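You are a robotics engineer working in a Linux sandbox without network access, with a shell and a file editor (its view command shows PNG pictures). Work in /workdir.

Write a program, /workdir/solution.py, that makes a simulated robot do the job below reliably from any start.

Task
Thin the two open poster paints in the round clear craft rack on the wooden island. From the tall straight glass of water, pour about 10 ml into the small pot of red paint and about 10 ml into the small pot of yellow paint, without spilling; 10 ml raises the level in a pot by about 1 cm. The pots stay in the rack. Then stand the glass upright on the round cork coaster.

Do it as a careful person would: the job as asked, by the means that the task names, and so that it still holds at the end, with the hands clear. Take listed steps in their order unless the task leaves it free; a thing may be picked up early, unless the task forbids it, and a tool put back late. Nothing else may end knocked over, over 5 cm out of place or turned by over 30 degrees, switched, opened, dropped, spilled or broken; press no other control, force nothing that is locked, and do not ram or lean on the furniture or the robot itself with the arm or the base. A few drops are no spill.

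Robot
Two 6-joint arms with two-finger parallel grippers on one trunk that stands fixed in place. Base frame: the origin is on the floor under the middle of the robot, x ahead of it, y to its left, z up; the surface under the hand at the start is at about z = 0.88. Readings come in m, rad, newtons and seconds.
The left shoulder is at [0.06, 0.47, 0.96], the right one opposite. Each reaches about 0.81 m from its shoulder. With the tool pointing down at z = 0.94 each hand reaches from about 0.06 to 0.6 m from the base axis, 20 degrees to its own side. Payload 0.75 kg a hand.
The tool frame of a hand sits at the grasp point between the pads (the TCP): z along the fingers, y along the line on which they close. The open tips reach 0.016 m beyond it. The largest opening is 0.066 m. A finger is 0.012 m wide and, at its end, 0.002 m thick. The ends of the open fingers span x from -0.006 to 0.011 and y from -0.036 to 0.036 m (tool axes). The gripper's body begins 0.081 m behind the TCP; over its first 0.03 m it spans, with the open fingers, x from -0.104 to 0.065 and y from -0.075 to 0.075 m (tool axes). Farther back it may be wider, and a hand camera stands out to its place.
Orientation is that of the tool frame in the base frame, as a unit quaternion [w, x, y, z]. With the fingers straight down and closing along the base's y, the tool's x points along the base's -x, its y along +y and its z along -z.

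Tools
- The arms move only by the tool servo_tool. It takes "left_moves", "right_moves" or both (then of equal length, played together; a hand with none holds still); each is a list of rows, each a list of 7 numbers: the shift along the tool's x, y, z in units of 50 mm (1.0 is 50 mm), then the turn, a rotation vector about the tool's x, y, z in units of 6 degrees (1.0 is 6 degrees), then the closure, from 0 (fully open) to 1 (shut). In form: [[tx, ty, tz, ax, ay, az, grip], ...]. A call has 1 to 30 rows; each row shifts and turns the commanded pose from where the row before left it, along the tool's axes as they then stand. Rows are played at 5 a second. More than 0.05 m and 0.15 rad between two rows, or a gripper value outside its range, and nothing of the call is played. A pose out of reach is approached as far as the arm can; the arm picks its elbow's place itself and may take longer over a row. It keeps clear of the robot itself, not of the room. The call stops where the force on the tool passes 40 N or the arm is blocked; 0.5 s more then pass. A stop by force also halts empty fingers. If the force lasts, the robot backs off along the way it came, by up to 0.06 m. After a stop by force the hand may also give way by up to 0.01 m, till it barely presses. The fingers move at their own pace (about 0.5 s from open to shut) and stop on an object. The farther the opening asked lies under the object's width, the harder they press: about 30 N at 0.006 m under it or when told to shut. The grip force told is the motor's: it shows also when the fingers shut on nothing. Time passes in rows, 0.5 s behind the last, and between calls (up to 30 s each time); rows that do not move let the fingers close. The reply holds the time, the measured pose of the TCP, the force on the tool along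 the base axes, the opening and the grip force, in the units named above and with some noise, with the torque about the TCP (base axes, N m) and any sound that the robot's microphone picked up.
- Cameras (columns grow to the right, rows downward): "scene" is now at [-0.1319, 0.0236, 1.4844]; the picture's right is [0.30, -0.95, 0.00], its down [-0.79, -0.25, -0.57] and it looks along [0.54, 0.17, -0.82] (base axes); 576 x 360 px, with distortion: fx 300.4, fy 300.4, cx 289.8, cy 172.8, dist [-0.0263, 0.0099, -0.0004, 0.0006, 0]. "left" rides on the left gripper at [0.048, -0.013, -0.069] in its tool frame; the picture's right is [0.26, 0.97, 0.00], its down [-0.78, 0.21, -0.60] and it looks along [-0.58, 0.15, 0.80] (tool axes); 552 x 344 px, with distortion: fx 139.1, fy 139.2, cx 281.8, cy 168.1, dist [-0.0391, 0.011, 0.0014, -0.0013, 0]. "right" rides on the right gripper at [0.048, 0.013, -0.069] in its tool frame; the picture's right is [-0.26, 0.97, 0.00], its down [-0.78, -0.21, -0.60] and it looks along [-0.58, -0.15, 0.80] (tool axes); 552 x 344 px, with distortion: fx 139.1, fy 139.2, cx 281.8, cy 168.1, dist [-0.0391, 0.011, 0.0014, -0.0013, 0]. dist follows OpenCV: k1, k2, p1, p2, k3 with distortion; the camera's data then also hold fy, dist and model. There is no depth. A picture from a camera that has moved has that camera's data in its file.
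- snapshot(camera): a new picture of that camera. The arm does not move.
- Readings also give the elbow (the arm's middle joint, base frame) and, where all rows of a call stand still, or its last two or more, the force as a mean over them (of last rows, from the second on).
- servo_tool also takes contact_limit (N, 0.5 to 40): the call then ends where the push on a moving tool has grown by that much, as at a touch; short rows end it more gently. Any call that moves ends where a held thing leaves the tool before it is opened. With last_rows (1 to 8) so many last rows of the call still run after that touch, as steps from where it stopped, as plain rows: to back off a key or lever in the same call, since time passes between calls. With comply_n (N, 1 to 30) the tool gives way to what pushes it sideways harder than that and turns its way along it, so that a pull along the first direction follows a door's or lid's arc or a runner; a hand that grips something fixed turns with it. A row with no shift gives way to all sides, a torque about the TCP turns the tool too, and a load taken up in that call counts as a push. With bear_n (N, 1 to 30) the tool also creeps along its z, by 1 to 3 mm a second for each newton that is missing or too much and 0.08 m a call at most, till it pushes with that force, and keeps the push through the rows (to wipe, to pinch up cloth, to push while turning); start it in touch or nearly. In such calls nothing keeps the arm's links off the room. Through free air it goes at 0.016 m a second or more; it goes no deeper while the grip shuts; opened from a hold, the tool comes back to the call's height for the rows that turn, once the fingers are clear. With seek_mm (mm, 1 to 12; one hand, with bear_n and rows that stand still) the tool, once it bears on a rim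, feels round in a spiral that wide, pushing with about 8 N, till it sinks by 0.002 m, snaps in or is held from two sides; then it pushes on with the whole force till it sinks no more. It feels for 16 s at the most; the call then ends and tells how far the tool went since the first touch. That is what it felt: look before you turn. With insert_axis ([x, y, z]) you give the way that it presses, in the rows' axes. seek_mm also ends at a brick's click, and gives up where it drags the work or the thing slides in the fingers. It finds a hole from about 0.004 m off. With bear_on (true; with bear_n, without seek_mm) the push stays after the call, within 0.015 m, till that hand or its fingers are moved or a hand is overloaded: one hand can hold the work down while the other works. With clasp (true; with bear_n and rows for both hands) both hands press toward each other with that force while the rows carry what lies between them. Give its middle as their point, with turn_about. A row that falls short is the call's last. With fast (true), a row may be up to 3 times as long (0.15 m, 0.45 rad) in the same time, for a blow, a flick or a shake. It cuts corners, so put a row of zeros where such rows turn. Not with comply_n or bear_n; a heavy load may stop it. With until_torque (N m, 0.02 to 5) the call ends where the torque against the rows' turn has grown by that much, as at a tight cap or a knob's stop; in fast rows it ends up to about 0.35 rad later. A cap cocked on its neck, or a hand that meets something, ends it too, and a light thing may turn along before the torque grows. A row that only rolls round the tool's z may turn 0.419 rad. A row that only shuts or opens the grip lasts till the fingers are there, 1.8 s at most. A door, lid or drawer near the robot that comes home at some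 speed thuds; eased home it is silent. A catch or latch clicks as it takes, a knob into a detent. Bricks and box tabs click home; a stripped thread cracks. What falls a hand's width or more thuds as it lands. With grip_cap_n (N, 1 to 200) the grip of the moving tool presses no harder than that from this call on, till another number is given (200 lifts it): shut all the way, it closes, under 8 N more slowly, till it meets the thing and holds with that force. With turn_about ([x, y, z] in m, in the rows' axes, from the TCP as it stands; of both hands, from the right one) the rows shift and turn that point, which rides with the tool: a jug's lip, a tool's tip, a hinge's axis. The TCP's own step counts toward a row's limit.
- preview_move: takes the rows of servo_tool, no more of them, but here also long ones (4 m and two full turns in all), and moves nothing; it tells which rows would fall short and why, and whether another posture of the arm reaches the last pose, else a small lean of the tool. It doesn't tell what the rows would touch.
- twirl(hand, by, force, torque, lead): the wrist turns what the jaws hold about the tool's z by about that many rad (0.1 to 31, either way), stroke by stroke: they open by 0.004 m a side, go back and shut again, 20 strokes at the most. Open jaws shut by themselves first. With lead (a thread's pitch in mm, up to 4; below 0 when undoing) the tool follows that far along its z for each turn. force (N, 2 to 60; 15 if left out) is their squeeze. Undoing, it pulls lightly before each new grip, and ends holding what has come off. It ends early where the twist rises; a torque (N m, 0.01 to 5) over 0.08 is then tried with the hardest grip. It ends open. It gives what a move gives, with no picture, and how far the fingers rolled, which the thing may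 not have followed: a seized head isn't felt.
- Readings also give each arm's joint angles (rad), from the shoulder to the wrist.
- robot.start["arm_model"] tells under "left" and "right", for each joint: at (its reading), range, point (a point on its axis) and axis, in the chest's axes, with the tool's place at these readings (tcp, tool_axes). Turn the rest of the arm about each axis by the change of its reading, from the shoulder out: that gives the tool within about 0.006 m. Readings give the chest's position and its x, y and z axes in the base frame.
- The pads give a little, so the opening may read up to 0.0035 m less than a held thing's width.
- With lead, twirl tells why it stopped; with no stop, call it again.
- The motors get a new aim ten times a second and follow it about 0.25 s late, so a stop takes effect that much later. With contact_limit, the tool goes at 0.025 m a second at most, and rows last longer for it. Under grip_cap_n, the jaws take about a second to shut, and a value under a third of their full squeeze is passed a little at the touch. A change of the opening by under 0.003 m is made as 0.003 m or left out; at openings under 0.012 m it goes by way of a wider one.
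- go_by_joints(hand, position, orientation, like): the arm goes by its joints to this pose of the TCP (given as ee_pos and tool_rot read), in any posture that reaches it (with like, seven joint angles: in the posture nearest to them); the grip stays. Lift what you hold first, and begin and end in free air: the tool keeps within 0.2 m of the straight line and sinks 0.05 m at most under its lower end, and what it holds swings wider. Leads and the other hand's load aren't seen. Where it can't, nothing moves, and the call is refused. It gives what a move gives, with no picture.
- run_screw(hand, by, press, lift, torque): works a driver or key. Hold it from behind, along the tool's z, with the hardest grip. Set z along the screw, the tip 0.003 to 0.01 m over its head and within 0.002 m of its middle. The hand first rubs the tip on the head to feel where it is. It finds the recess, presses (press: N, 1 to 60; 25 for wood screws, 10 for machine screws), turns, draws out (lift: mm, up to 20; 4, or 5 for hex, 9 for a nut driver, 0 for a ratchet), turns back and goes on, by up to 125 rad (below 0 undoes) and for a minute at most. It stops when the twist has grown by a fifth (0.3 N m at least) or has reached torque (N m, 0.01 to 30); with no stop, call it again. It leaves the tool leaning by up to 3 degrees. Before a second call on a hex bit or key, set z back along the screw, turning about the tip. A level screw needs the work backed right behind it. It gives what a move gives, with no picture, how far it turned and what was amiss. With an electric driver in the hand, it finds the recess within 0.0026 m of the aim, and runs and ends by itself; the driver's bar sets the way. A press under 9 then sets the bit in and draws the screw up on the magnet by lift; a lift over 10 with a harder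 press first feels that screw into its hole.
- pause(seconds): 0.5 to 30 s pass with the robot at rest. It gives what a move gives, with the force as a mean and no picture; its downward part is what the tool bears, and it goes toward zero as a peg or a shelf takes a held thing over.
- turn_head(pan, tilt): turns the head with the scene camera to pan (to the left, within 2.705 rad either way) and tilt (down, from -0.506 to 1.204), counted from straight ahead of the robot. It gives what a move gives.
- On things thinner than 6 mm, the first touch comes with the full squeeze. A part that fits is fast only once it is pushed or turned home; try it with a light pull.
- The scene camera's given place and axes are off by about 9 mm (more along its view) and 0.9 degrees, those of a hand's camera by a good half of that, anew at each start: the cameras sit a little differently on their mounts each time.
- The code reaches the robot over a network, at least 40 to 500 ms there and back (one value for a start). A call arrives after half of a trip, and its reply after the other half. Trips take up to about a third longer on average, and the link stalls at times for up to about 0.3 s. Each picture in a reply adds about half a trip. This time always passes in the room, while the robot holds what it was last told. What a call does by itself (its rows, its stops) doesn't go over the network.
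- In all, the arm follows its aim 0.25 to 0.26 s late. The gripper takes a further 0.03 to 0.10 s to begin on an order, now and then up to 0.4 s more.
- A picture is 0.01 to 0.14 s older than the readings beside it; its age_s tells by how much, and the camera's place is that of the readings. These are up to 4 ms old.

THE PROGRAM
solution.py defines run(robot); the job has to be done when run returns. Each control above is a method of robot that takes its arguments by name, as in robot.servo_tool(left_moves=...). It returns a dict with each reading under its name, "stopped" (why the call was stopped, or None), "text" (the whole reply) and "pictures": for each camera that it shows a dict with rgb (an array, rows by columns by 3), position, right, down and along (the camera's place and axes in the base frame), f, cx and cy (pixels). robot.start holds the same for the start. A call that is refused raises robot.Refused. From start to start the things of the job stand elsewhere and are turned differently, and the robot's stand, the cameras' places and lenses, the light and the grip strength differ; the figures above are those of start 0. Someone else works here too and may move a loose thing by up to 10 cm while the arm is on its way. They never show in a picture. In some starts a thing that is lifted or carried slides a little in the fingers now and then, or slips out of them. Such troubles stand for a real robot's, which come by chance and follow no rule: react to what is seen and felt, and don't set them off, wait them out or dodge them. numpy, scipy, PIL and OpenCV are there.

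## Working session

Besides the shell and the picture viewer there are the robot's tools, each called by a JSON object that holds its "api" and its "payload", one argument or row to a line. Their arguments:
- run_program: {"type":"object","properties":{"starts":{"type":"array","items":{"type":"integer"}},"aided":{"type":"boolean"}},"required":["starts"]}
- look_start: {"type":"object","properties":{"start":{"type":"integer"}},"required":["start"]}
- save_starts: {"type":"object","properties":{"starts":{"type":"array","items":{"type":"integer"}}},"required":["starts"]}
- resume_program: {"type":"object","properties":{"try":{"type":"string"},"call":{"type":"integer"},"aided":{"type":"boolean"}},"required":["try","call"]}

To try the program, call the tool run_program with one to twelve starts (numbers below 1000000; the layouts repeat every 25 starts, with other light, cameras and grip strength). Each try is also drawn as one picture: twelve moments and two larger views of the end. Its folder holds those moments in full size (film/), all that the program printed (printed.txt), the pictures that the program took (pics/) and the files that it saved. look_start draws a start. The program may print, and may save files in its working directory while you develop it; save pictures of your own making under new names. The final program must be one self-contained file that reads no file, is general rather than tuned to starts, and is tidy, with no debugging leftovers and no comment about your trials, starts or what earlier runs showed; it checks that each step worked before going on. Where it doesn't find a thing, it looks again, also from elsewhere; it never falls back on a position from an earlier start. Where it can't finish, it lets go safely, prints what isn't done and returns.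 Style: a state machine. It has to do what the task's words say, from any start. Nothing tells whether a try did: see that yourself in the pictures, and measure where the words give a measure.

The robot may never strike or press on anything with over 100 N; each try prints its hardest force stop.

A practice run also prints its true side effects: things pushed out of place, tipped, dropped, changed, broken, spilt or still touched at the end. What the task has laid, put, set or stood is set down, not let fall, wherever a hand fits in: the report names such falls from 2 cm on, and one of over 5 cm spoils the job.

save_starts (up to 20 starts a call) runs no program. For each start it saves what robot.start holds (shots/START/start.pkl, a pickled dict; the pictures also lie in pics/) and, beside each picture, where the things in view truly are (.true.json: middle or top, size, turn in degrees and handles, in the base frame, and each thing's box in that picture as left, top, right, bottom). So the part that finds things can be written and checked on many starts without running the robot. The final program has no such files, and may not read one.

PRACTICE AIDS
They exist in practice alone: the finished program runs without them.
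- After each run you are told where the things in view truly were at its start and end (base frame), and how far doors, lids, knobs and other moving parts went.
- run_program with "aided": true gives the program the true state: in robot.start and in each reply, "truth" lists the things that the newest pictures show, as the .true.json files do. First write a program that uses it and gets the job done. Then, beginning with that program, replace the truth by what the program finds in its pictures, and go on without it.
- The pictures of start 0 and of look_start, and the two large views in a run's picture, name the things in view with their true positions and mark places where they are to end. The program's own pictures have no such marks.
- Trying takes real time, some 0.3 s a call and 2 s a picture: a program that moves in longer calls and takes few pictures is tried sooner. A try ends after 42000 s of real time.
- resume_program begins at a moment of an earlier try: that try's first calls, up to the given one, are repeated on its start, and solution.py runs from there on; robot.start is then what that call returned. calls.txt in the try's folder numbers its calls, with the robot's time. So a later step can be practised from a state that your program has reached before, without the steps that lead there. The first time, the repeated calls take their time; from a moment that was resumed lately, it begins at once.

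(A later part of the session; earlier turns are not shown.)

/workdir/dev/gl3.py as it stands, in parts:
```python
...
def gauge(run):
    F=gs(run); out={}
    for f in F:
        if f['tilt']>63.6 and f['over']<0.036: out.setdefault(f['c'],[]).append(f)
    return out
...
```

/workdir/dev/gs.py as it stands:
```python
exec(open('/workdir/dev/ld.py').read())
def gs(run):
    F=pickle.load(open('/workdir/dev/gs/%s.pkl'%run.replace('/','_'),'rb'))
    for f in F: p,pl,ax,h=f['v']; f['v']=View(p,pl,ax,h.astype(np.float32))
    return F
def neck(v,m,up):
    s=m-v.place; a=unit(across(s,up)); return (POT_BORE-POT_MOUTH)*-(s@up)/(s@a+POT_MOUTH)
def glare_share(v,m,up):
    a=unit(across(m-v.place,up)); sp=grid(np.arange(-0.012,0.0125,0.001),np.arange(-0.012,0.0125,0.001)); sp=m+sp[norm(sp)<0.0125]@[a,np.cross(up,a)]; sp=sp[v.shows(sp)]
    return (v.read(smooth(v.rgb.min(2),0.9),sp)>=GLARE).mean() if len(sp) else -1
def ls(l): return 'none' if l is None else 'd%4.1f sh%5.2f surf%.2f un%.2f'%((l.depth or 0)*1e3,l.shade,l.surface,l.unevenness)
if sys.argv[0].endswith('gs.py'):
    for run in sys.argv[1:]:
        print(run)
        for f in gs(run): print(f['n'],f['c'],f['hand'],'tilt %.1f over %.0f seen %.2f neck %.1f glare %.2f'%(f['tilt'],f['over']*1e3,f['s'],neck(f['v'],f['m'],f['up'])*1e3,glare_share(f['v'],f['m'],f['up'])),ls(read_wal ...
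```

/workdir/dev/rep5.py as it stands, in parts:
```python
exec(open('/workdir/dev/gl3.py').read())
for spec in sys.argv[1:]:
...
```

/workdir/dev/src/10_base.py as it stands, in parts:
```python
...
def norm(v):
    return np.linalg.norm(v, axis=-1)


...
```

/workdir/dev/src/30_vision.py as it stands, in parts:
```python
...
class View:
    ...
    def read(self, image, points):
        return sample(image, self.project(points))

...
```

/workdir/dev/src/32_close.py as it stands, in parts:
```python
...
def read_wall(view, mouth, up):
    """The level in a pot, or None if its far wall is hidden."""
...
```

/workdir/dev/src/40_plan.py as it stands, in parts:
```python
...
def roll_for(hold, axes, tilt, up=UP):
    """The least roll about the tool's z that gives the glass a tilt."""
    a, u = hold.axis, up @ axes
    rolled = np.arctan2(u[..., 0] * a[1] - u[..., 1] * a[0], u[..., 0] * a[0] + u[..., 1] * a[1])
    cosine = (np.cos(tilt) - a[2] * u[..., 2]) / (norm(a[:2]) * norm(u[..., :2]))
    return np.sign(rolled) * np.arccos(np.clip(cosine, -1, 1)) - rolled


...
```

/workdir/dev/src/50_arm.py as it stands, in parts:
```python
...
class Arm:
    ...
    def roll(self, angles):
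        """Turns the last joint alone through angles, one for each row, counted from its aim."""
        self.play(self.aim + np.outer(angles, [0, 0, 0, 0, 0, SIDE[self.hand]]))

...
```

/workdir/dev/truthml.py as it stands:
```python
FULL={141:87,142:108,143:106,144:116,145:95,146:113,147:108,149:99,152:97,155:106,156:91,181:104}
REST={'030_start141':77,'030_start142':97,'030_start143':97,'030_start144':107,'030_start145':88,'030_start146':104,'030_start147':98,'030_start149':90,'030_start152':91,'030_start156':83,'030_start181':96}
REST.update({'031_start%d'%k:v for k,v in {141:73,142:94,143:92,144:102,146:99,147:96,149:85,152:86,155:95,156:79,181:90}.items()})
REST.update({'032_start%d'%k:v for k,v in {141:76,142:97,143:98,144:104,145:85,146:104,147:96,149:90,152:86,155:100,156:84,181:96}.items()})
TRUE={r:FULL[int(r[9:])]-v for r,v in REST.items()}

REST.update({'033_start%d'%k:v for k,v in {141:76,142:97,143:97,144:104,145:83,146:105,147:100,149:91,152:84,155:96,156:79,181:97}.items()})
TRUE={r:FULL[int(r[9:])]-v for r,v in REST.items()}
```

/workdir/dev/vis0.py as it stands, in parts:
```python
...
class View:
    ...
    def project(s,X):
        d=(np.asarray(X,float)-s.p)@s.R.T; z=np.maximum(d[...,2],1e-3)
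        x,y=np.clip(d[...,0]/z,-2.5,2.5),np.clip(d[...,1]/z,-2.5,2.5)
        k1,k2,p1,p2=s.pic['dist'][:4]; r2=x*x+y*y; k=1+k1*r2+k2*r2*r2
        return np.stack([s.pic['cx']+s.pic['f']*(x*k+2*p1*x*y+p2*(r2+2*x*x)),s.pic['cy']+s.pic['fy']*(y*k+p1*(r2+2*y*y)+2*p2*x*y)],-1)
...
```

View /workdir/runs/040_start227/film.png

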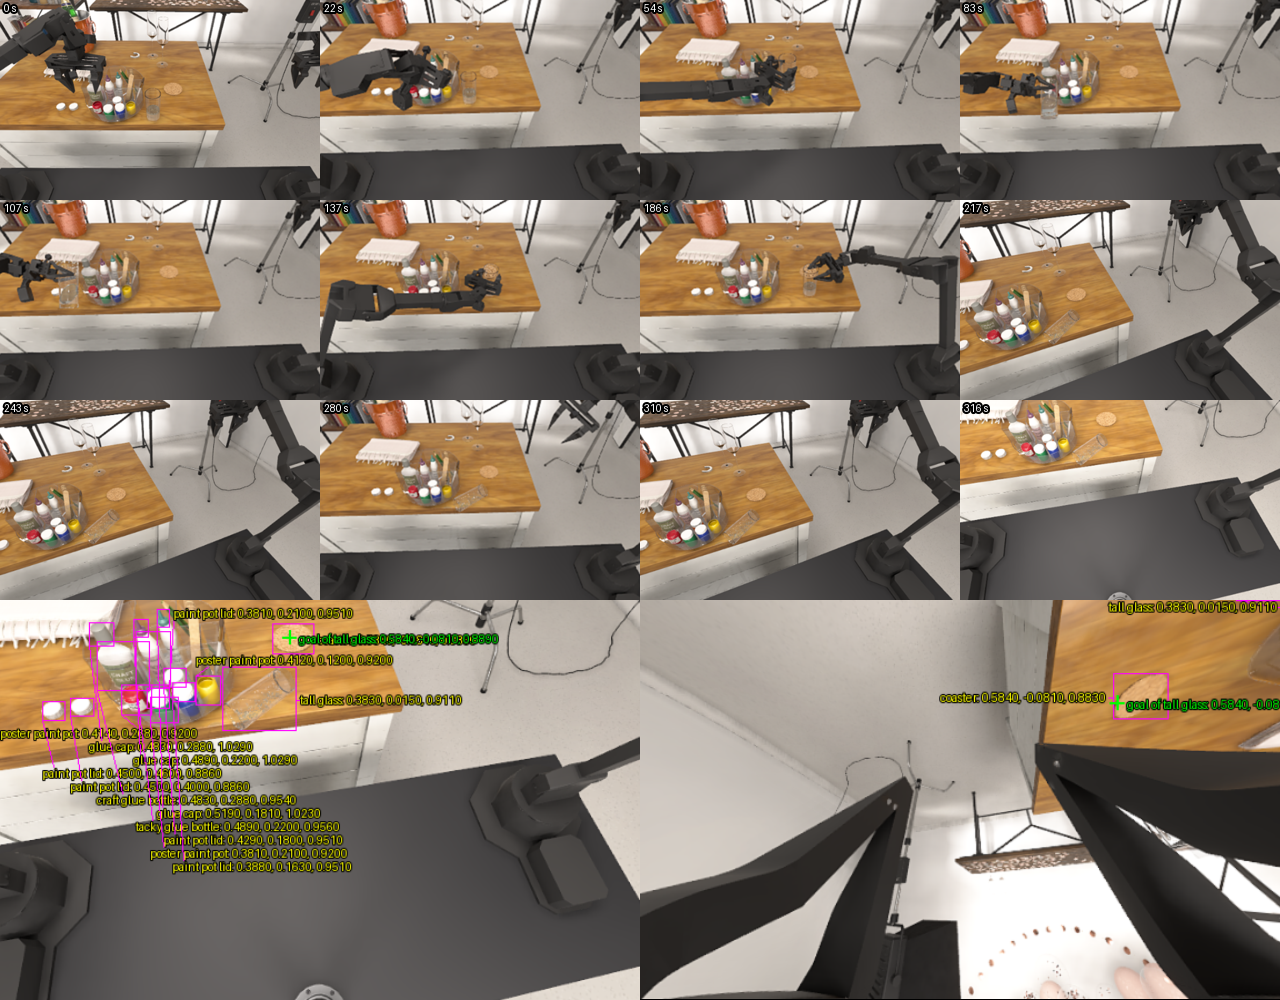

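```bash
cd /workdir/dev; cat gl3.py; cat > dry.py <<'EOF'
import sys; a=sys.argv[1:]; sys.argv=['x']
exec(open('/workdir/dev/gl3.py').read())
for f in sorted(glob.glob('gs/*.pkl')):
    run=f[3:-4].replace('_','/')
    if run[:3] not in a: continue
    G=gauge(run); s=run
    for c in ('red','yellow'):
        F=G.get(c)
        if not F: s+=' | %-40s'%c; continue
        f=F[0]; l=read_wall(f['v'],f['m'],f['up']); px=f['v'].project(f['m'][None])[0]
        s+=' | %s %s dry %4.1f neck %.1f dist %3.0f px %3.0f %3.0f'%(c[0],f['hand'][0],(l.depth or 0)*1e3 if l else -1,neck(f['v'],f['m'],f['up'])*1e3,norm(f['m']-f['v'].place)*1e3,*px)
    print(s)
EOF
python dry.py 037 038 039 040
cat > /workdir/solution.py <<'EOF'
import numpy as np
def run(robot):
    r = robot.pause(seconds=0.5)
    hand = "left" if 0.05 < r["left_finger_gap"] < 0.064 else "right"
    q = r[hand + "_joint angles"]
    side = {"left": 1, "right": -1}[hand]
    print(hand, q, r[hand + "_ee_pos"])
    r2 = robot.servo_tool(**{hand + "_moves": [[0, 0, 0, 0, 0, 0.5, 1]] * 3})
    d = np.sign(r2[hand + "_joint angles"][6] - q[6])
    way = -np.sign(q[6]) * d
    for _ in range(2):
        robot.servo_tool(**{hand + "_moves": [[0, 0, 0, 0, 0, (way * 140 - 9) / 6 / 60, 1]] * 30})
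    robot.pause(seconds=4)
EOF
sed -n 56,72p ../runs/040_start238/calls.txt | tr '\n' ';'; echo; sed -n 100,116p ../runs/040_start238/calls.txt | tr '\n' ';'
```

```text
exec(open('/workdir/dev/gs.py').read())
import re,os
exec(open('truthml.py').read())
def runs(*pre): return [f[3:-4].replace('_','/') for p in pre for f in sorted(glob.glob('gs/%s*.pkl'%p))]
def gauge(run):
    F=gs(run); out={}
    for f in F:
        if f['tilt']>63.6 and f['over']<0.036: out.setdefault(f['c'],[]).append(f)
    return out
if sys.argv[0].endswith('gl3.py'):
  for run in runs(*sys.argv[1:]):
    txt=open('/workdir/runs/'+run.replace('/','_start')+'/printed.txt').read()
    for c,G in gauge(run).items():
        g=re.search(c+r' paint has got about ([\d.]+)',txt); L=[read_wall(f['v'],f['m'],f['up']) for f in G]
        gl=[glare_share(f['v'],f['m'],f['up']) for f in G]
        print(run,c[0],g and g.group(1),'T',TRUE.get(run.replace('/','_start')),'neck %.1f gl %.2f/%.2f'%(neck(G[-1]['v'],G[-1]['m'],G[-1]['up'])*1e3,gl[0],max(gl)),' '.join('x' if l is None else '%.1f/%02d'%((l.depth or 0)*1e3,100*l.shade) for l in L[-6:]))
037/212 | r r dry  9.5 neck 2.6 dist  82 px 393  76 | y r dry 12.2 neck 4.1 dist  84 px 416  93
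037/216 | r l dry 11.0 neck 3.3 dist  79 px 170  91 | y r dry 11.5 neck 2.1 dist  88 px 367 100
038/143 | r r dry 10.2 neck 2.6 dist  93 px 372 101 | y r dry 12.0 neck 2.3 dist  88 px 365  94
038/147 | r l dry 10.5 neck 2.3 dist  84 px 185  70 | y r dry 11.3 neck 3.0 dist  77 px 386  71
038/149 | r l dry  9.3 neck 3.2 dist  89 px 165  83 | y l dry 10.3 neck 3.1 dist  82 px 175  86
038/212 | r r dry  9.5 neck 2.9 dist  81 px 398  72 | y r dry 11.9 neck 2.7 dist  78 px 396  73
039/224 | r l dry  9.9 neck 2.7 dist  94 px 182  90 | y l dry 10.4 neck 2.6 dist  86 px 183  92
039/225 | r l dry 10.6 neck 2.8 dist  82 px 185  88 | y r dry 11.5 neck 2.6 dist  87 px 378  89
039/226 | r l dry  9.8 neck 2.8 dist  82 px 170  60 | y r dry 11.5 neck 2.5 dist  81 px 383  80
039/227 | r l dry 10.7 neck 2.7 dist  79 px 175  53 | y r dry  9.5 neck 4.1 dist  77 px 481 101
039/228 | r l dry 10.6 neck 3.1 dist  85 px 175  83 | y r dry 11.7 neck 2.9 dist  77 px 400  87
039/229 | r r dry  9.7 neck 2.6 dist  95 px 379  95 | y r dry 12.3 neck 2.8 dist  89 px 380  98
039/230 | r l dry 10.2 neck 3.1 dist  94 px 179  83 | y r dry 12.1 neck 2.1 dist  98 px 380  70
039/231 | r l dry 10.7 neck 2.6 dist  79 px 158  40 | y r dry 11.3 neck 2.8 dist  77 px 414 103
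039/232 | r r dry 10.7 neck 2.3 dist  82 px 370  87 | y r dry 12.1 neck 2.3 dist  81 px 369  89
039/233 | r r dry 10.4 neck 2.6 dist  82 px 385  83 | y r dry 12.3 neck 2.7 dist  80 px 387  79
039/234 | r r dry  9.6 neck 3.1 dist  82 px 398  77 | y r dry 11.4 neck 3.4 dist  76 px 402  84
039/235 | r l dry 10.5 neck 2.7 dist  84 px 166  75 | y r dry 11.6 neck 2.5 dist  87 px 376  90
040/227 | r l dry 10.3 neck 2.7 dist  79 px 172  61 | yellow                                  
040/232 | r r dry 10.6 neck 2.3 dist  82 px 370  88 | y r dry 11.8 neck 2.4 dist  81 px 373  86
040/236 | r l dry 10.7 neck 2.5 dist  85 px 185  88 | y r dry 11.6 neck 2.6 dist  84 px 389  77
040/237 | r r dry 10.4 neck 3.3 dist  93 px 393  93 | y r dry 11.9 neck 2.8 dist  85 px 393  97
040/238 | r l dry 10.2 neck 2.7 dist  72 px 149  62 | y r dry 11.5 neck 2.4 dist  85 px 371  98
040/239 | r l dry 10.4 neck 2.5 dist  88 px 208 105 | y r dry 13.2 neck 2.2 dist  72 px 395  55
040/240 | r l dry 10.8 neck 2.6 dist  74 px 188  81 | y r dry 11.6 neck 2.6 dist  83 px 384  89
040/241 | r l dry 10.5 neck 2.8 dist  79 px 168  91 | y r dry 12.0 neck 2.5 dist  80 px 397  57
040/242 | r l dry 10.3 neck 2.6 dist  88 px 195  88 | y r dry 11.6 neck 3.0 dist  73 px 416  73
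040/243 | r r dry 11.0 neck 2.4 dist  77 px 378  84 | y r dry 12.0 neck 2.4 dist  74 px 377  82
040/244 | r l dry 10.5 neck 2.9 dist  82 px 185  91 | y r dry 12.1 neck 2.2 dist  86 px 368  79
040/245 | r r dry  8.4 neck 3.2 dist 102 px 402 124 | y r dry 11.8 neck 2.7 dist  86 px 383 112
56 107.7 s snapshot;57 111.4 s servo_tool;58 111.6 s snapshot;59 114.6 s servo_tool;60 114.8 s snapshot;61 117.6 s servo_tool;62 117.7 s snapshot;63 121.6 s servo_tool;64 121.7 s snapshot;65 128.9 s servo_tool;66 129.1 s snapshot;67 131.3 s servo_tool;68 131.5 s snapshot;69 135.1 s servo_tool;70 135.3 s snapshot;71 141.6 s servo_tool;72 145.3 s servo_tool;
100 184.7 s snapshot;101 188.2 s servo_tool;102 188.4 s snapshot;103 190.2 s servo_tool;104 192.1 s servo_tool;105 194.6 s servo_tool;106 200.1 s servo_tool;107 203.0 s servo_tool;108 203.2 s snapshot;109 203.7 s snapshot;110 210.0 s servo_tool;111 211.2 s servo_tool;112 212.7 s servo_tool;113 214.0 s servo_tool;114 215.3 s servo_tool;115 216.6 s servo_tool;116 217.9 s servo_tool;
```

{"api": "resume_program", "payload": {
  "try": "040_start238",
  "call": 70
}}

```text
start 238: the program ran to its end; ended at 156 s after 5 calls; force stops 0; side effects: highball tipped; spilled 92 ml or g; highball is still touched; something was spilt; picture: runs/049_start238/film.png
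truly, at the start (base frame, m): tall glass middle [0.379, -0.195, 0.955], turned 18.0 degrees; poster paint pot middle [0.424, 0.158, 0.92], turned -90.0 degrees; poster paint pot middle [0.439, 0.02, 0.92], turned -90.0 degrees; coaster middle [0.634, -0.211, 0.883], turned -128.0 degrees; paint pot lid middle [0.408, 0.11, 0.951], turned -90.0 degrees; paint pot lid middle [0.415, 0.063, 0.951], turned -90.0 degrees; paint pot lid middle [0.456, 0.08, 0.951], turned -90.0 degrees; poster paint pot middle [0.408, 0.11, 0.92], turned -90.0 degrees; glue cap middle [0.516, 0.12, 1.029], turned -90.0 degrees; poster paint pot middle [0.415, 0.063, 0.92], turned -90.0 degrees; glue cap middle [0.51, 0.188, 1.029], turned -90.0 degrees; wooden craft stick middle [0.489, 0.027, 0.983], turned -90.0 degrees; wooden craft stick middle [0.5, 0.026, 0.983], turned -90.0 degrees; poster paint pot middle [0.456, 0.08, 0.92], turned -90.0 degrees; wooden craft stick middle [0.511, 0.025, 0.984], turned -90.0 degrees; glue cap middle [0.546, 0.081, 1.023], turned -90.0 degrees
truly, at the end (base frame, m): tall glass middle [0.379, -0.131, 1.113], turned -67.0 degrees; poster paint pot middle [0.424, 0.158, 0.92], turned -90.0 degrees; poster paint pot middle [0.439, 0.02, 0.92], turned -90.0 degrees; coaster middle [0.634, -0.211, 0.883], turned -128.0 degrees; art brush middle [0.511, -0.017, 0.967], turned -90.0 degrees; wooden craft stick middle [0.489, 0.027, 0.983], turned -90.0 degrees; wooden craft stick middle [0.5, 0.026, 0.983], turned -90.0 degrees; wooden craft stick middle [0.511, 0.025, 0.984], turned -90.0 degrees; wooden craft stick middle [0.522, 0.025, 0.984], turned -90.0 degrees; paint pot lid middle [0.415, 0.063, 0.951], turned -90.0 degrees; paint pot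 lid middle [0.456, 0.08, 0.951], turned -90.0 degrees; poster paint pot middle [0.415, 0.063, 0.92], turned -90.0 degrees; green pencil middle [0.556, 0.043, 0.971], turned -90.0 degrees; glue cap middle [0.546, 0.081, 1.023], turned -90.0 degrees; poster paint pot middle [0.456, 0.08, 0.92], turned -90.0 degrees; green pencil middle [0.57, 0.038, 0.968], turned -90.0 degrees
left [1.297, 0.562, 0.0, 1.216, -1.531, 0.688, -1.485] [0.3591, -0.1249, 1.0835]
```

{"api": "resume_program", "payload": {
  "try": "040_start238",
  "call": 108
}}

```text
start 238: the program ran to its end; ended at 224 s after 5 calls; force stops 0; side effects: highball tipped; spilled 83 ml or g; highball is still touched; something was spilt; picture: runs/050_start238/film.png
truly, at the start (base frame, m): tall glass middle [0.379, -0.195, 0.955], turned 18.0 degrees; poster paint pot middle [0.424, 0.158, 0.92], turned -90.0 degrees; poster paint pot middle [0.439, 0.02, 0.92], turned -90.0 degrees; coaster middle [0.634, -0.211, 0.883], turned -128.0 degrees; paint pot lid middle [0.408, 0.11, 0.951], turned -90.0 degrees; paint pot lid middle [0.415, 0.063, 0.951], turned -90.0 degrees; paint pot lid middle [0.456, 0.08, 0.951], turned -90.0 degrees; poster paint pot middle [0.408, 0.11, 0.92], turned -90.0 degrees; glue cap middle [0.516, 0.12, 1.029], turned -90.0 degrees; poster paint pot middle [0.415, 0.063, 0.92], turned -90.0 degrees; glue cap middle [0.51, 0.188, 1.029], turned -90.0 degrees; wooden craft stick middle [0.489, 0.027, 0.983], turned -90.0 degrees; wooden craft stick middle [0.5, 0.026, 0.983], turned -90.0 degrees; poster paint pot middle [0.456, 0.08, 0.92], turned -90.0 degrees; wooden craft stick middle [0.511, 0.025, 0.984], turned -90.0 degrees;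 glue cap middle [0.546, 0.081, 1.023], turned -90.0 degrees
truly, at the end (base frame, m): tall glass middle [0.362, -0.129, 1.13], turned -113.0 degrees; poster paint pot middle [0.424, 0.158, 0.92], turned -90.0 degrees; poster paint pot middle [0.439, 0.02, 0.92], turned -90.0 degrees; coaster middle [0.634, -0.211, 0.883], turned -128.0 degrees; art brush middle [0.511, -0.017, 0.967], turned -90.0 degrees; wooden craft stick middle [0.489, 0.027, 0.982], turned -90.0 degrees; wooden craft stick middle [0.5, 0.026, 0.983], turned -90.0 degrees; wooden craft stick middle [0.511, 0.026, 0.984], turned -90.0 degrees; wooden craft stick middle [0.522, 0.025, 0.984], turned -90.0 degrees; paint pot lid middle [0.415, 0.063, 0.951], turned -90.0 degrees; paint pot lid middle [0.456, 0.08, 0.951], turned -90.0 degrees; poster paint pot middle [0.415, 0.063, 0.92], turned -90.0 degrees; green pencil middle [0.556, 0.043, 0.971], turned -90.0 degrees; paint pot lid middle [0.408, 0.11, 0.951], turned -90.0 degrees; green pencil middle [0.57, 0.038, 0.968], turned -90.0 degrees; poster paint pot middle [0.456, 0.08, 0.92], turned -90.0 degrees
truly, parts that move: craft turntable turns from 0 (shut) to 360 (open) degrees: -0 at the start, -0 to -0 on the way, -0 at the end
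left [1.0, 0.464, 0.0, 1.319, -1.642, -0.386, -1.571] [0.3532, -0.1268, 1.0939]
```

```bash
cd /workdir/dev; cat truthml.py; python gl3.py 039 040
```

```text
FULL={141:87,142:108,143:106,144:116,145:95,146:113,147:108,149:99,152:97,155:106,156:91,181:104}
REST={'030_start141':77,'030_start142':97,'030_start143':97,'030_start144':107,'030_start145':88,'030_start146':104,'030_start147':98,'030_start149':90,'030_start152':91,'030_start156':83,'030_start181':96}
REST.update({'031_start%d'%k:v for k,v in {141:73,142:94,143:92,144:102,146:99,147:96,149:85,152:86,155:95,156:79,181:90}.items()})
REST.update({'032_start%d'%k:v for k,v in {141:76,142:97,143:98,144:104,145:85,146:104,147:96,149:90,152:86,155:100,156:84,181:96}.items()})
TRUE={r:FULL[int(r[9:])]-v for r,v in REST.items()}

REST.update({'033_start%d'%k:v for k,v in {141:76,142:97,143:97,144:104,145:83,146:105,147:100,149:91,152:84,155:96,156:79,181:97}.items()})
TRUE={r:FULL[int(r[9:])]-v for r,v in REST.items()}
039/224 r 9.0 T None neck 2.8 gl 0.00/0.00 10.1/58 9.0/71 7.8/66 4.5/51 4.2/35 4.4/20
039/224 y 8.9 T None neck 2.7 gl 0.00/0.00 10.3/47 10.5/47 9.9/50 9.4/50 4.5/19 4.7/00
039/225 r 9.0 T None neck 2.8 gl 0.00/0.01 9.7/70 6.6/59 4.2/37 3.6/37 3.2/31 0.0/00
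039/225 y 9.6 T None neck 2.6 gl 0.00/0.00 11.8/78 11.2/78 9.7/70 4.7/41 4.5/34 4.2/20
039/226 r 9.4 T None neck 2.8 gl 0.00/0.00 9.8/58 9.4/77 6.9/67 4.6/45 5.2/27 5.8/22
039/226 y 9.1 T None neck 2.6 gl 0.00/0.00 11.6/73 11.7/74 10.4/74 4.9/19 3.5/04 0.0/00
039/227 r 10.3 T None neck 2.8 gl 0.00/0.00 10.6/64 9.3/71 5.1/45 3.5/00 0.0/00 0.0/00
039/227 y 16.0 T None neck 2.8 gl 0.48/0.77 9.2/43 9.1/37 8.9/118 6.2/97 0.0/34 0.0/01
039/228 r 9.6 T None neck 3.1 gl 0.00/0.00 10.6/58 10.5/60 9.4/77 6.5/30 4.3/04 0.0/00
039/228 y 8.9 T None neck 2.9 gl 0.00/0.00 12.0/89 10.3/87 10.4/88 5.9/70 5.3/47 6.2/35
039/229 r 10.6 T None neck 2.5 gl 0.00/0.00 9.7/67 9.5/66 10.0/67 7.7/67 3.4/08 0.0/01
039/229 y 9.1 T None neck 2.7 gl 0.00/0.00 12.4/82 11.5/81 8.2/78 5.7/65 5.0/50 5.8/39
039/230 r 10.1 T None neck 3.0 gl 0.00/0.00 10.2/58 10.2/58 10.2/59 10.3/77 5.6/58 4.5/08
039/230 y 9.3 T None neck 2.1 gl 0.00/0.00 11.9/71 11.7/73 9.9/69 7.1/36 5.2/15 3.8/02
039/231 r 10.1 T None neck 2.7 gl 0.00/0.01 4.8/48 5.4/41 7.8/37 6.8/32 6.8/28 0.0/00
039/231 y 8.9 T None neck 2.3 gl 0.00/0.00 11.7/76 11.5/77 11.6/76 9.2/70 4.4/12 3.1/02
039/232 r 12.0 T None neck 2.4 gl 0.00/0.01 8.2/72 4.9/55 3.6/07 3.5/08 0.0/01 0.0/00
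039/232 y 9.1 T None neck 2.3 gl 0.00/0.01 10.5/38 10.3/76 8.0/71 6.5/16 4.7/04 5.1/08
039/233 r 9.1 T None neck 2.6 gl 0.00/0.00 10.5/75 10.7/76 10.7/78 10.6/79 9.5/49 3.7/11
039/233 y 9.1 T None neck 2.6 gl 0.00/0.01 10.2/86 9.6/83 10.1/84 7.6/21 6.4/12 5.1/05
039/234 r 9.3 T None neck 3.2 gl 0.00/0.00 9.6/81 9.5/84 8.9/73 8.9/87 6.5/79 4.0/21
039/234 y 10.5 T None neck 3.3 gl 0.06/0.06 11.4/78 11.6/78 10.2/84 5.2/18 4.2/04 0.0/01
039/235 r 9.2 T None neck 2.7 gl 0.00/0.00 9.2/70 8.6/71 6.3/62 5.0/40 6.4/33 5.7/26
039/235 y 9.1 T None neck 2.5 gl 0.00/0.00 7.5/62 7.5/58 6.4/52 5.6/47 4.5/27 5.0/03
040/227 r 10.1 T None neck 2.7 gl 0.00/0.00 10.4/64 9.7/71 8.8/67 4.2/36 2.7/21 5.1/10
040/232 r 9.5 T None neck 2.4 gl 0.00/0.02 10.6/67 10.6/71 8.8/72 5.0/07 3.6/03 0.0/01
040/232 y 9.8 T None neck 2.4 gl 0.00/0.00 12.1/84 10.1/81 8.2/76 6.2/60 6.7/33 4.9/22
040/236 r 10.0 T None neck 2.4 gl 0.00/0.00 10.7/64 10.6/65 10.2/71 10.1/69 5.1/47 3.1/10
040/236 y 8.9 T None neck 2.6 gl 0.00/0.00 11.5/75 9.1/26 7.6/17 7.4/19 7.1/16 3.3/03
040/237 r 9.9 T None neck 3.0 gl 0.00/0.06 8.2/84 7.7/82 5.4/15 4.0/01 4.0/02 0.0/00
040/237 y 10.5 T None neck 2.9 gl 0.00/0.03 10.1/83 9.8/84 6.2/53 4.3/48 4.3/46 0.0/00
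040/238 r 8.9 T None neck 2.7 gl 0.00/0.04 10.1/60 8.8/77 8.1/70 4.1/10 3.4/02 3.4/02
040/238 y 9.0 T None neck 2.4 gl 0.00/0.00 9.8/71 8.2/22 7.0/15 5.0/06 3.7/04 3.6/04
040/239 r 9.7 T None neck 2.5 gl 0.00/0.00 10.5/60 10.4/60 9.7/67 8.0/66 6.0/53 4.4/14
040/239 y 9.3 T None neck 2.2 gl 0.00/0.01 12.6/84 12.1/84 9.3/31 7.5/19 7.2/19 5.6/05
040/240 r 9.9 T None neck 2.6 gl 0.00/0.00 9.9/72 10.0/72 6.2/63 4.1/35 3.3/02 0.0/02
040/240 y 9.0 T None neck 2.6 gl 0.00/0.00 11.6/76 11.6/78 10.6/78 9.3/80 4.9/53 4.1/30
040/241 r 9.6 T None neck 2.8 gl 0.00/0.01 10.5/66 10.5/66 10.1/79 6.9/65 5.7/30 0.0/00
040/241 y 9.0 T None neck 2.5 gl 0.00/0.00 12.2/80 12.1/78 9.9/75 5.8/23 4.1/06 3.5/02
040/242 r 9.0 T None neck 2.6 gl 0.00/0.00 10.2/63 8.7/62 6.0/55 5.3/46 5.9/27 4.9/24
040/242 y 10.1 T None neck 3.1 gl 0.00/0.07 11.7/84 11.7/93 10.5/88 7.6/17 4.4/05 0.0/00
040/243 r 9.6 T None neck 2.4 gl 0.00/0.00 11.0/70 11.0/71 9.9/77 6.9/64 3.2/37 0.0/01
040/243 y 8.8 T None neck 2.3 gl 0.00/0.00 12.0/85 12.0/83 10.5/80 8.8/79 6.1/61 3.8/35
040/244 r 8.6 T None neck 2.9 gl 0.00/0.00 10.5/61 10.7/63 10.8/62 9.0/74 5.4/25 0.0/00
040/244 y 9.1 T None neck 2.3 gl 0.00/0.00 11.7/70 11.7/71 11.9/71 10.1/66 6.8/32 3.6/04
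040/245 r 9.0 T None neck 2.8 gl 0.00/0.00 7.9/69 7.9/70 8.5/73 7.7/79 3.0/05 0.0/00
040/245 y 9.2 T None neck 2.5 gl 0.00/0.00 11.5/76 10.0/71 9.6/71 6.8/61 5.9/44 3.6/21
```

```bash
cd /workdir/dev; ls -t | head -150 | tr '\n' ' '; echo; for f in *.py; do h=$(head -1 $f); case "$h" in \#*) echo "$f: $h";; esac; done | cut -c1-170; ls *.txt *.md 2>/dev/null
```

```text
dry.py s.png gcv.py gs src src_ctx16 src_ctx15 src_run035 src_ctx13 src_ctx12 src_ctx10 src_ctx11 src_ctx9 src_ctx8 src_ctx7 solution_040.py seq3.pkl pour_wet.txt e16d.py q7.py q6.py q5.py q4.py e16c.py q3.pkl q3.py q2.py dsim7.py dsim6.py e16b.py q1.py seq3_ctx15.pkl e16.py rep5.py gl3.py gs.py gset.py reaim.py trk.py seq3_old.pkl gl2.py hv.py mkhover.py glare.py r212.py rp.py sheet2.py w216b.py w216.py farx.py dsim5.py dsim4.py fitg.py far.py reach.py wetn.py rd.py seqv.py solution_035.py pour_wet_035.txt before_wrap.py lv.py slip.py lint.py fitp.py fin.py truthml.py pe.py rep4.py rep3.py mkseq3.py reg4.py emv2.py em2.pkl em2.py seq2.pkl mkseq.py dk.py sq2.py emv.py em.pkl em.py reg3.py reg2.py prof.py reg.py tab.py ovf.py mkexp.py tv.py dump.py pa.py pr.py py_.py e2.py wl4.py wl3.py wl.pkl wl2.py wl1.py co4.py e1.py co3.py co2.py co1.py baretest.py e13.py dsim3.py dsim2.py relmap.py seq1.py e4.py t4.py dsim.py pf2.py e3.py sights.pkl t3.py t2.py t1.py takes.py tk.py sv.py nopour.py edge.py rel.py pshow.py ptest2.py potset.py gv2.py gv.py cyc.py pf.py gw.py sq.py seqs.pkl seqs.py last.py gsheet.py x_res.py b3.py mkres.py pots.py pour_dry.txt g2.py s2.png gtest.py coframes.pkl cotest.py rackov3.py 
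gcv.py: # cached gauge frames, zoomed about the pot
gset.py: # gauge frames of final-build tries, from the pictures alone
lv.py: # last close picture of each pot, from the pictures of a try alone
mkexp.py: # mkexp.py "141:y!,143:r8.5,..." : per-start experiment settings, keyed by the start's first readings
mkhover.py: # first sights of pots from the logs (dry pots) and from 037/212 (a filled one)
mkres.py: # mkres RUN NOTEINDEX body.py : builds solution.py that resumes the aimed state and runs body(job)
pots.py: # pots RUNPREFIX : first, last-but-two.. last gauge frames for each pot
potset.py: # collects sequences of pot frames (aim + gauge) into potset.pkl
ptest.py: # refits the pot along every aim sequence of the given runs; draws the last frames
seq1.py: # seq1 RUN colour : all gauge frames of one pot, top view, wide
seqv.py: # all close pictures of a pot in a try, from the pictures alone
stest.py: # refit all standing-glass frames of the given runs, starting from the previous estimate
sv.py: # sv SCALE RUN:idx,..  : hand views with the glass fit that followed
takes.py: # collects the frames of every take: (run, [(view, rim_before, axis_before, rim, axis, score)...], first hold)
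trk.py: # close tracking of filled pots from a wrong start
wshow.py: # wshow RUN from to cols scale half [step]: crops round the pot for the wet frames
pour_dry.txt
pour_wet.txt
pour_wet_035.txt
```

```bash
cd /workdir/dev; sed -n '1,215p' src/32_close.py
```

```text
# ---------------------------------------------------------------- measuring with a hand's camera

def camera_place(hand):
    """About where a hand's camera sits in the tool's frame."""
    return np.array([0.048, 0.013 * SIDE[hand], -0.069])


def finger_edges():
    """Points on those edges of the open fingers that the camera sees, and their tangents, in the tool's frame."""
    root, tip, tip_top, tip_out, back = np.array([[-22.65, 38.8, -45], [-0.95, 33, 16.75], [8.65, 33, 16.75],
                                                  [8.65, 35.85, 16.75], [16.3, 50.75, -20]]) * 1e-3
    points, tangents = [], []
    for side in (1, -1):
        for a, b, shares in ((root, tip, np.linspace(0, 0.96, 24)), (tip, tip_top, np.linspace(0.3, 0.7, 6)),
                             (tip_out, back, np.linspace(0.1, 1, 12))):
            points.append((a + shares[:, None] * (b - a)) * [1, side, 1])
            tangents.append(np.tile(side * unit(b - a) * [1, side, 1], (len(shares), 1)))
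    return np.vstack(points), np.vstack(tangents)


def fit_mount(view):
    """Corrects a view that is given in the tool's frame until the open fingers lie where the picture shows them."""
    bright = smooth(view.rgb.max(2), 0.7)
    light = np.log(bright + 20)
    points, tangents = finger_edges()
    shifts = grid(*[np.arange(-0.0144, 0.0145, 0.0012)] * 3)
    uv, n = view.normals(points[::2] - shifts[:, None], tangents[::2])
    contrast = np.clip(sample(light, uv + 2.5 * n) - sample(light, uv - 2.5 * n), -0.6, 0.6).mean(1)
    error = np.r_[shifts[contrast.argmax()] * 1e3, 0, 0, 0]

    def corrected(e):
        return view.moved(e[:3] * 1e-3, e[3:] * 1e-2)

    for width in (5, 3, 2):
        uv, n = corrected(error).normals(points, tangents)
        seen, strength = edges_along(bright, uv, n, width)
        weight = (strength > 12) / 0.3
        error = least_squares(lambda e: np.r_[((corrected(e).project(points) - seen) * n).sum(1) * weight,
                                              e[:3] / 5, e[3:] / 0.6], error, loss="soft_l1").x
    return corrected(error)


def finger_mask(view):
    """The pixels that the fingers cover, for a view given in the tool's frame."""
    mask = np.zeros(view.rgb.shape[:2], np.uint8)
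    outline = np.array([[-40, 43, -60], [-23, 35, -45], [-1, 29.5, 17], [9, 29.5, 17], [10, 36, 17], [26, 58, -45]])
    for side in (1, -1):
        uv = view.project(outline * [1e-3, side * 1e-3, 1e-3])
        corners = [[side * 2000, uv[-1, 1]], [side * 2000, 2000], [uv[0, 0], 2000]]
        cv2.fillPoly(mask, [np.vstack([uv, corners]).astype(np.int32)], 1)
    return mask.astype(np.float32)


def edges_along(image, uv, normals, width, either_way=False):
    """Where the picture rises (or changes) most along each normal, within a width in pixels, and by how much."""
    offsets = np.linspace(-width, width, 21)
    places, step = uv[:, None] + offsets[:, None] * normals[:, None], 0.75 * normals[:, None]
    rise = sample(image, places + step) - sample(image, places - step)
    offset, strength = peaks(np.abs(rise) if either_way else rise, offsets)
    return uv + offset[:, None] * normals, strength


class Edges:
    """Which way the edges and lines of a picture run, whether they are light or dark."""

    def __init__(self, view):
        gy, gx = np.gradient(np.log(smooth(view.rgb, 0.7) + 25), axis=(0, 1))
        energy = (gx * gx + gy * gy).mean(2) + 0.025 ** 2
        self.view, self.blurred = view, {}
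        self.field = np.dstack([(gx * gx - gy * gy).mean(2) / energy, (2 * gx * gy).mean(2) / energy])

    def agreement(self, points, tangents, blur):
        """From -1 to 1: how well the picture's edges run along curves, at each of their points."""
        if blur not in self.blurred:
            self.blurred[blur] = smooth(self.field, blur)
        uv, n = self.view.normals(points, tangents)
        a, b = np.moveaxis(sample(self.blurred[blur], uv), -1, 0)
        return a * (n[..., 0] ** 2 - n[..., 1] ** 2) + 2 * b * n[..., 0] * n[..., 1]


def glass_outline(eye, rims, axes, count):
    """Points and tangents of glasses seen from `eye`: 2 * count on the rim, then count on the sides."""
    rims, axes = rims[:, None], axes[:, None]
    towards = across(eye - rims, axes)
    e1, e2 = unit(towards), np.cross(axes, unit(towards))
    t = np.linspace(0, 2 * np.pi, 2 * count, endpoint=False)[:, None]
    rim, along = rims + RIM_RADIUS * (np.cos(t) * e1 + np.sin(t) * e2), np.cos(t) * e2 - np.sin(t) * e1
    rim += 0.0008 * np.tile([1, -1], count)[:, None] * unit(np.cross(along, rim - eye))
    graze = np.minimum(RIM_RADIUS / norm(towards), 0.99)[..., None]
    outward = graze * e1 + np.repeat([1, -1], count // 2)[:, None] * np.sqrt(1 - graze ** 2) * e2
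    depths = np.tile(0.008 + 0.125 * np.linspace(0, 1, count // 2) ** 1.5, 2)
    sides = rims + RIM_RADIUS * outward - depths[:, None] * axes
    return np.concatenate([rim, sides], 1), np.concatenate([along, np.broadcast_to(axes, sides.shape)], 1)


def fit_glass(view, pose, reach, steps, spread, water_share):
    """The middle of the glass's rim, its axis, and how well the picture agrees with that outline.

    `pose` turns rows of numbers into rims and axes. The numbers are searched within `reach`
    in `steps` and then refined; `spread` tells how far from zero each is expected to lie.
    In an upright glass the water's surface, at whatever level fits best, counts with `water_share`.
    """
    edges, rng = Edges(view), np.random.default_rng(0)

    def agreement(rims, axes, blur, count):
        """A rim seen edge-on is a mere line, and to a camera that looks into the glass its sides do not show."""
        points, tangents = glass_outline(view.place, rims, axes, count)
        agree, sight = edges.agreement(points, tangents, blur), view.place - rims
        rim = agree[:, :2 * count].mean(1) * np.clip((unit(sight) * axes).sum(1) / 0.14, 0, 1)
        share = 0.35 * np.clip(2 * norm(across(sight, axes)) / GLASS_RADIUS - 2.2, 0, 1)
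        scores = (1 - water_share) * ((1 - share) * rim + share * agree[:, 2 * count:].mean(1))
        if water_share:
            likely, on_rim = np.argsort(-scores)[:400, None], np.arange(0, 2 * count, 2)
            surface = rims[likely] + (points[likely, on_rim] - rims[likely]) * WATER_RADIUS / RIM_RADIUS
            levels = [edges.agreement(surface - depth * axes[likely], tangents[likely, on_rim], blur).mean(1)
                      for depth in np.arange(*WATER_UNDER_RIM, 0.003 * blur)]
            scores[likely[:, 0]] += water_share * np.max(levels, 0)
        return scores

    def best(trials, blur, count, keep):
        parts = np.array_split(trials, len(trials) // 3000 + 1)
        scores = np.concatenate([agreement(*pose(part), blur, count) for part in parts])
        return trials[np.argsort(0.01 * ((trials / spread) ** 2).sum(1) - scores)[:keep]]

    trials = best(grid(*[np.arange(-(r // s), r // s + 1) * s for r, s in zip(reach, steps)]), 2.5, 14, 40)
    for k, (blur, keep) in enumerate(((2.0, 30), (1.5, 20), (1.2, 15), (1.2, 10), (1.2, 10), (1.2, 10))):
        trials = np.repeat(trials, 400 // len(trials), 0)
        trials = best(trials + 0.5 * 0.7 ** k * np.array(steps) * rng.normal(size=trials.shape), blur, 32, keep)
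    rims, axes = pose(np.median(trials, 0)[None])
    return rims[0], axes[0], agreement(rims, axes, 1.2, 32)[0]


def fit_standing_glass(view, rim, axis, reach, lean=6.5 * DEG):
    ahead = unit(across(rim - view.place, UP))
    frame, step = np.array([ahead, np.cross(UP, ahead), UP]), 0.025 * norm(rim - view.place)
    within = (reach, reach, min(reach, 0.02), lean, lean)
    return fit_glass(view, lambda x: (rim + x[:, :3] @ frame, unit(axis + x[:, 3:] @ frame[:2])),
                     within, (1.6 * step, step, step, 3 * DEG, 3 * DEG), within, water_share=0.25)


def fit_held_glass(view, rim, axis):
    """For a view in the tool's frame. Between the pads the glass can slide two ways and swing about their line."""
    def pose(x):
        axes = unit(about(1, x[:, 2]) @ axis + np.outer(x[:, 3], [0, 1, 0]))
        shifts = np.column_stack([np.zeros(len(x)), x[:, 4], x[:, 1]])
        return across(rim, axis) + (rim @ axis + x[:, :1]) * axes + shifts, axes

    return fit_glass(view, pose, (0.024, 0.012, 48 * DEG, 0, 0), (0.0015, 0.002, 2 * DEG, 1.5 * DEG, 0.001),
                     (0.015, 0.005, 30 * DEG, 2 * DEG, 0.0015), water_share=0.0)


def glass_mask(view, rim, axis):
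    """The pixels that a glass covers."""
    ends = np.vstack([circle(rim - depth * axis, axis, GLASS_RADIUS + 0.001, 24)[0] for depth in (0, GLASS_HEIGHT)])
    mask = np.zeros(view.rgb.shape[:2], np.uint8)
    cv2.fillConvexPoly(mask, cv2.convexHull(np.round(view.project(ends)).astype(np.int32)), 1)
    return mask.astype(np.float32)


def find_coaster_below(view, centre, reach):
    """The middle of the coaster from close by, and a score.

    It is found by the cork's speckles, which stand out against the wood's streaks, and then placed by its edge.
    """
    colours = np.log(smooth(view.rgb, 0.6) + 20)
    gy, gx = np.gradient(smooth(np.log(view.rgb.sum(2) + 40.0), 0.6))
    xx, xy, yy = (smooth(product, 1.4) for product in (gx * gx, gx * gy, gy * gy))
    speckle = 0.5 * np.log(np.maximum(xx + yy - np.hypot(xx - yy, 2 * xy), 1e-8))
    brown = (np.abs(paleness(view, centre) - 0.3) < 0.55).astype(np.float32)
    edges, (edge, tangents) = Edges(view), circle(np.zeros(3), UP, COASTER_RADIUS, 36)
    arcs = ring(COASTER_RADIUS, 96).reshape(16, 6, 3)

    def corkness(spots):
        middle, inner, on, outer = (spots[:, None] + share * edge for share in (0.65, 0.88, 1.0, 1.2))
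        step = np.minimum(view.read(speckle, middle), view.read(speckle, inner)) - view.read(speckle, outer)
        fits = view.read(brown, inner) * (np.tanh(step / 0.7) + 0.5 * edges.agreement(on, tangents, 1.2))
        seen = view.shows(inner) & view.shows(outer)
        return (fits * seen).sum(1) / (seen.sum(1) + 12)

    def contrast(spots):
        inner, outer = (view.read(colours, spots[:, None, None] + share * arcs).mean(2) for share in (0.968, 1.032))
        return np.tanh(norm(inner - outer) / 0.25).sum(1)

    spot, score = best_spot(corkness, centre, reach, 0.005)
    arcs = arcs[(view.shows(spot + 0.84 * arcs) & view.shows(spot + 1.16 * arcs)).all(1)]
    return (best_spot(contrast, spot, 0.018, 0.002)[0] if len(arcs) > 2 else spot), score


def table_margin(view, spot):
    """How far the table's wood reaches from a spot towards the robot, up to 0.08."""
    backs = np.arange(0, 0.081, 0.004)
    points = spot + grid(-backs, np.linspace(-0.1, 0.1, 41), [0.0]).reshape(len(backs), -1, 3)
    seen = view.shows(points)
    wood = (view.read(paleness(view, spot), points) < 0.55) & seen
    return backs[(wood.sum(1) + 1 < 0.25 * seen.sum(1)) | (backs == backs[-1])][0]


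def pot_outline(eye, mouth, axis):
    """Points, tangents and weights of a pot seen from `eye`.

    46 points lie on its outline, then 26 on the far and 10 on the near edge of its mouth.
    """
    height = (eye - mouth) @ axis
    towards = across(eye - mouth, axis)
    distance = norm(towards)

    def radial(angles):
        return (np.outer(np.cos(angles), towards) + np.outer(np.sin(angles), np.cross(axis, towards))) / distance

    angles = np.linspace(0.9, 2 * np.pi - 0.9, 36)
    bulge, slope = POT_RADIUS - POT_NECK, np.full(len(angles), 0.5)
    for _ in range(6):
        radius, drop = POT_NECK + bulge * np.cos(slope), POT_SHOULDER * (1 - np.sin(slope))
        slope = np.arctan2(POT_SHOULDER * np.maximum(radius - distance * np.cos(angles), 0), bulge * (height + drop))
    shoulder_points = radius[:, None] * radial(angles) - np.outer(drop, axis)
```

```bash
cd /workdir/dev; cat build.py; cat > x_stream.py <<'EOF'


def run(robot):
    hand = [h for h in SIDE if h in robot.start["pictures"]][0]
    arm = Arm(robot, hand); arm.grip = 1.0
    sign = np.sign(roll_for(USUAL_HOLD, arm.axes, 88 * DEG))
    robot.snapshot(camera=hand)
    arm.roll(sign * np.linspace(0, 10.5, 7)[1:] * DEG)
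    for k in range(5):
        robot.snapshot(camera=hand)
        robot.snapshot(camera=hand)
        arm.roll(sign * np.array([1.0]) * DEG)
    arm.roll(-sign * np.array([6, 12, 15]) * DEG)
    robot.snapshot(camera=hand)
EOF
python build.py final x_stream.py; tail -5 ../solution.py; sed -n '215,262p' src/32_close.py
```

```text
import sys,glob,re
mode=sys.argv[1]
s=''.join(open(f).read() for f in sorted(glob.glob('/workdir/dev/src/*.py')))
s=s.replace('POUR_STATE\n',open('/workdir/dev/pour_dry.txt' if mode=='dry' else '/workdir/dev/pour_wet.txt').read())
if mode=='final': s=re.sub(r'^ *note\(.*\n','',s,flags=re.M)
else: s+=open('/workdir/dev/hook.py').read()
for f in sys.argv[2:]: s+=open(f).read()
open('/workdir/solution.py','w').write(s); compile(s,'solution.py','exec'); print(s.count('\n'),'lines')
1782 lines
        robot.snapshot(camera=hand)
        robot.snapshot(camera=hand)
        arm.roll(sign * np.array([1.0]) * DEG)
    arm.roll(-sign * np.array([6, 12, 15]) * DEG)
    robot.snapshot(camera=hand)
    shoulder_points = radius[:, None] * radial(angles) - np.outer(drop, axis)
    shoulder_normals = unit(POT_SHOULDER * np.cos(slope)[:, None] * radial(angles)
                            + np.outer(bulge * np.sin(slope), axis))
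    sides = radial(np.repeat([1, -1], 5) * np.arccos(min(POT_RADIUS / distance, 1)))
    side_points = POT_RADIUS * sides - np.outer(np.tile(np.linspace(POT_SHOULDER, 0.03, 5), 2), axis)
    edge = radial(np.linspace(1.0, 2 * np.pi + 1.0, 36, endpoint=False))
    points = mouth + np.vstack([shoulder_points, side_points, POT_MOUTH * edge])
    tangents = np.vstack([np.cross(np.vstack([shoulder_normals, sides]), points[:46] - eye), np.cross(edge, axis)])
    return points, unit(tangents), np.r_[slope > 0.02, np.ones(46)]


def fit_pot(view, colour, mouth, up, reach=0.0):
    """Middle of a pot's mouth, the pot's axis, and about the share of its outline in view that was found."""
    paint = smooth(paintness(view.rgb, colour), 0.6)
    light = np.log(smooth(view.rgb[..., 0], 0.6) + 15)
    outer, far, near = slice(0, 46), slice(46, 72), slice(72, None)

    def outline(middle, axis):
        points, tangents, weight = pot_outline(view.place, middle, axis)
        uv, n = view.normals(points, tangents)
        return points, uv, n * np.sign(((uv - view.project(middle)) * n).sum(1, keepdims=True)), weight

    expected = mouth
    for half in (reach, reach / 3, reach / 9) if reach else ():
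        points, uv, n, weight = outline(mouth, up)
        shifts = grid(*[np.linspace(-half, half, 15)] * 2, np.linspace(-1, 1, 11) * min(half, 0.014))
        step = n * max(2.0, 30 * half / norm(mouth - view.place))
        uv = view.project(points + shifts[:, None])
        body = sample(paint, uv[:, outer] - step[outer]) - sample(paint, uv[:, outer] + step[outer])
        lip = uv[:, far] + unit(n[far])
        far_edge = np.tanh((sample(light, lip) - sample(light, uv[:, far] - step[far])) / 0.4)
        fits = np.hstack([body, far_edge * np.minimum(sample(paint, lip) / 0.3, 1)])
        fits = np.where(view.shows(points + shifts[:, None])[:, :far.stop], fits, 0.15) @ weight[:far.stop] / far.stop
        mouth = mouth + shifts[(fits - 0.04 * (norm(mouth + shifts - expected) / reach) ** 2).argmax()]

    def pose(x):
        return mouth + x[:3] * 1e-3, unit(up + np.r_[x[3:] * 1e-2, 0])

    def misses(x):
        return ((view.project(pot_outline(view.place, *pose(x))[0]) - seen) * n).sum(1)

    x = np.zeros(5)
    for width in (4, 2.5, 2):
        points, uv, n, weight = outline(*pose(x))
        seen, strength = edges_along(light, uv, n, width)
        seen[outer], strength[outer] = edges_along(-paint, uv[outer], n[outer], width)
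        seen[near], strength[near] = edges_along(3 * light, uv[near], n[near], width + 1, either_way=True)
        weight = weight * (strength > 0.11) * view.shows(points, width)
```

{"api": "resume_program", "payload": {
  "try": "040_start238",
  "call": 84
}}

```text
start 238: the program ran to its end; ended at 171 s after 19 calls; force stops 0; side effects: highball tipped; highball is still touched; picture: runs/051_start238/film.png
truly, at the start (base frame, m): tall glass middle [0.379, -0.195, 0.955], turned 18.0 degrees; poster paint pot middle [0.424, 0.158, 0.92], turned -90.0 degrees; poster paint pot middle [0.439, 0.02, 0.92], turned -90.0 degrees; coaster middle [0.634, -0.211, 0.883], turned -128.0 degrees; paint pot lid middle [0.408, 0.11, 0.951], turned -90.0 degrees; paint pot lid middle [0.415, 0.063, 0.951], turned -90.0 degrees; paint pot lid middle [0.456, 0.08, 0.951], turned -90.0 degrees; poster paint pot middle [0.408, 0.11, 0.92], turned -90.0 degrees; glue cap middle [0.516, 0.12, 1.029], turned -90.0 degrees; poster paint pot middle [0.415, 0.063, 0.92], turned -90.0 degrees; glue cap middle [0.51, 0.188, 1.029], turned -90.0 degrees; wooden craft stick middle [0.489, 0.027, 0.983], turned -90.0 degrees; wooden craft stick middle [0.5, 0.026, 0.983], turned -90.0 degrees; poster paint pot middle [0.456, 0.08, 0.92], turned -90.0 degrees; wooden craft stick middle [0.511, 0.025, 0.984], turned -90.0 degrees; glue cap middle [0.546, 0.081, 1.023], turned -90.0 degrees
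truly, at the end (base frame, m): tall glass middle [0.342, 0.141, 0.965], turned -48.0 degrees; poster paint pot middle [0.424, 0.158, 0.92], turned -90.0 degrees; poster paint pot middle [0.439, 0.02, 0.92], turned -90.0 degrees; coaster middle [0.634, -0.211, 0.883], turned -128.0 degrees; paint pot lid middle [0.408, 0.11, 0.951], turned -90.0 degrees; poster paint pot middle [0.408, 0.11, 0.92], turned -90.0 degrees; paint pot lid middle [0.415, 0.063, 0.951], turned -90.0 degrees; paint pot lid middle [0.456, 0.08, 0.951], turned -90.0 degrees; poster paint pot middle [0.415, 0.063, 0.92], turned -90.0 degrees; poster paint pot middle [0.456, 0.08, 0.92], turned -90.0 degrees; tacky glue bottle middle [0.516, 0.12, 0.956], turned -90.0 degrees; craft glue bottle middle [0.51, 0.188, 0.954], turned -90.0 degrees; glue cap middle [0.516, 0.12, 1.029], turned -90.0 degrees; glue cap middle [0.51, 0.188, 1.029], turned -90.0 degrees; wooden craft stick middle [0.489, 0.027, 0.983], turned -90.0 degrees; craft turntable middle [0.53, 0.094, 0.928], turned to -0.0 degrees (shut 0.0, open 360.0)
truly, parts that move: craft turntable turns from 0 (shut) to 360 (open) degrees: -0 at the start, -0 to -0 on the way, -0 at the end
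```

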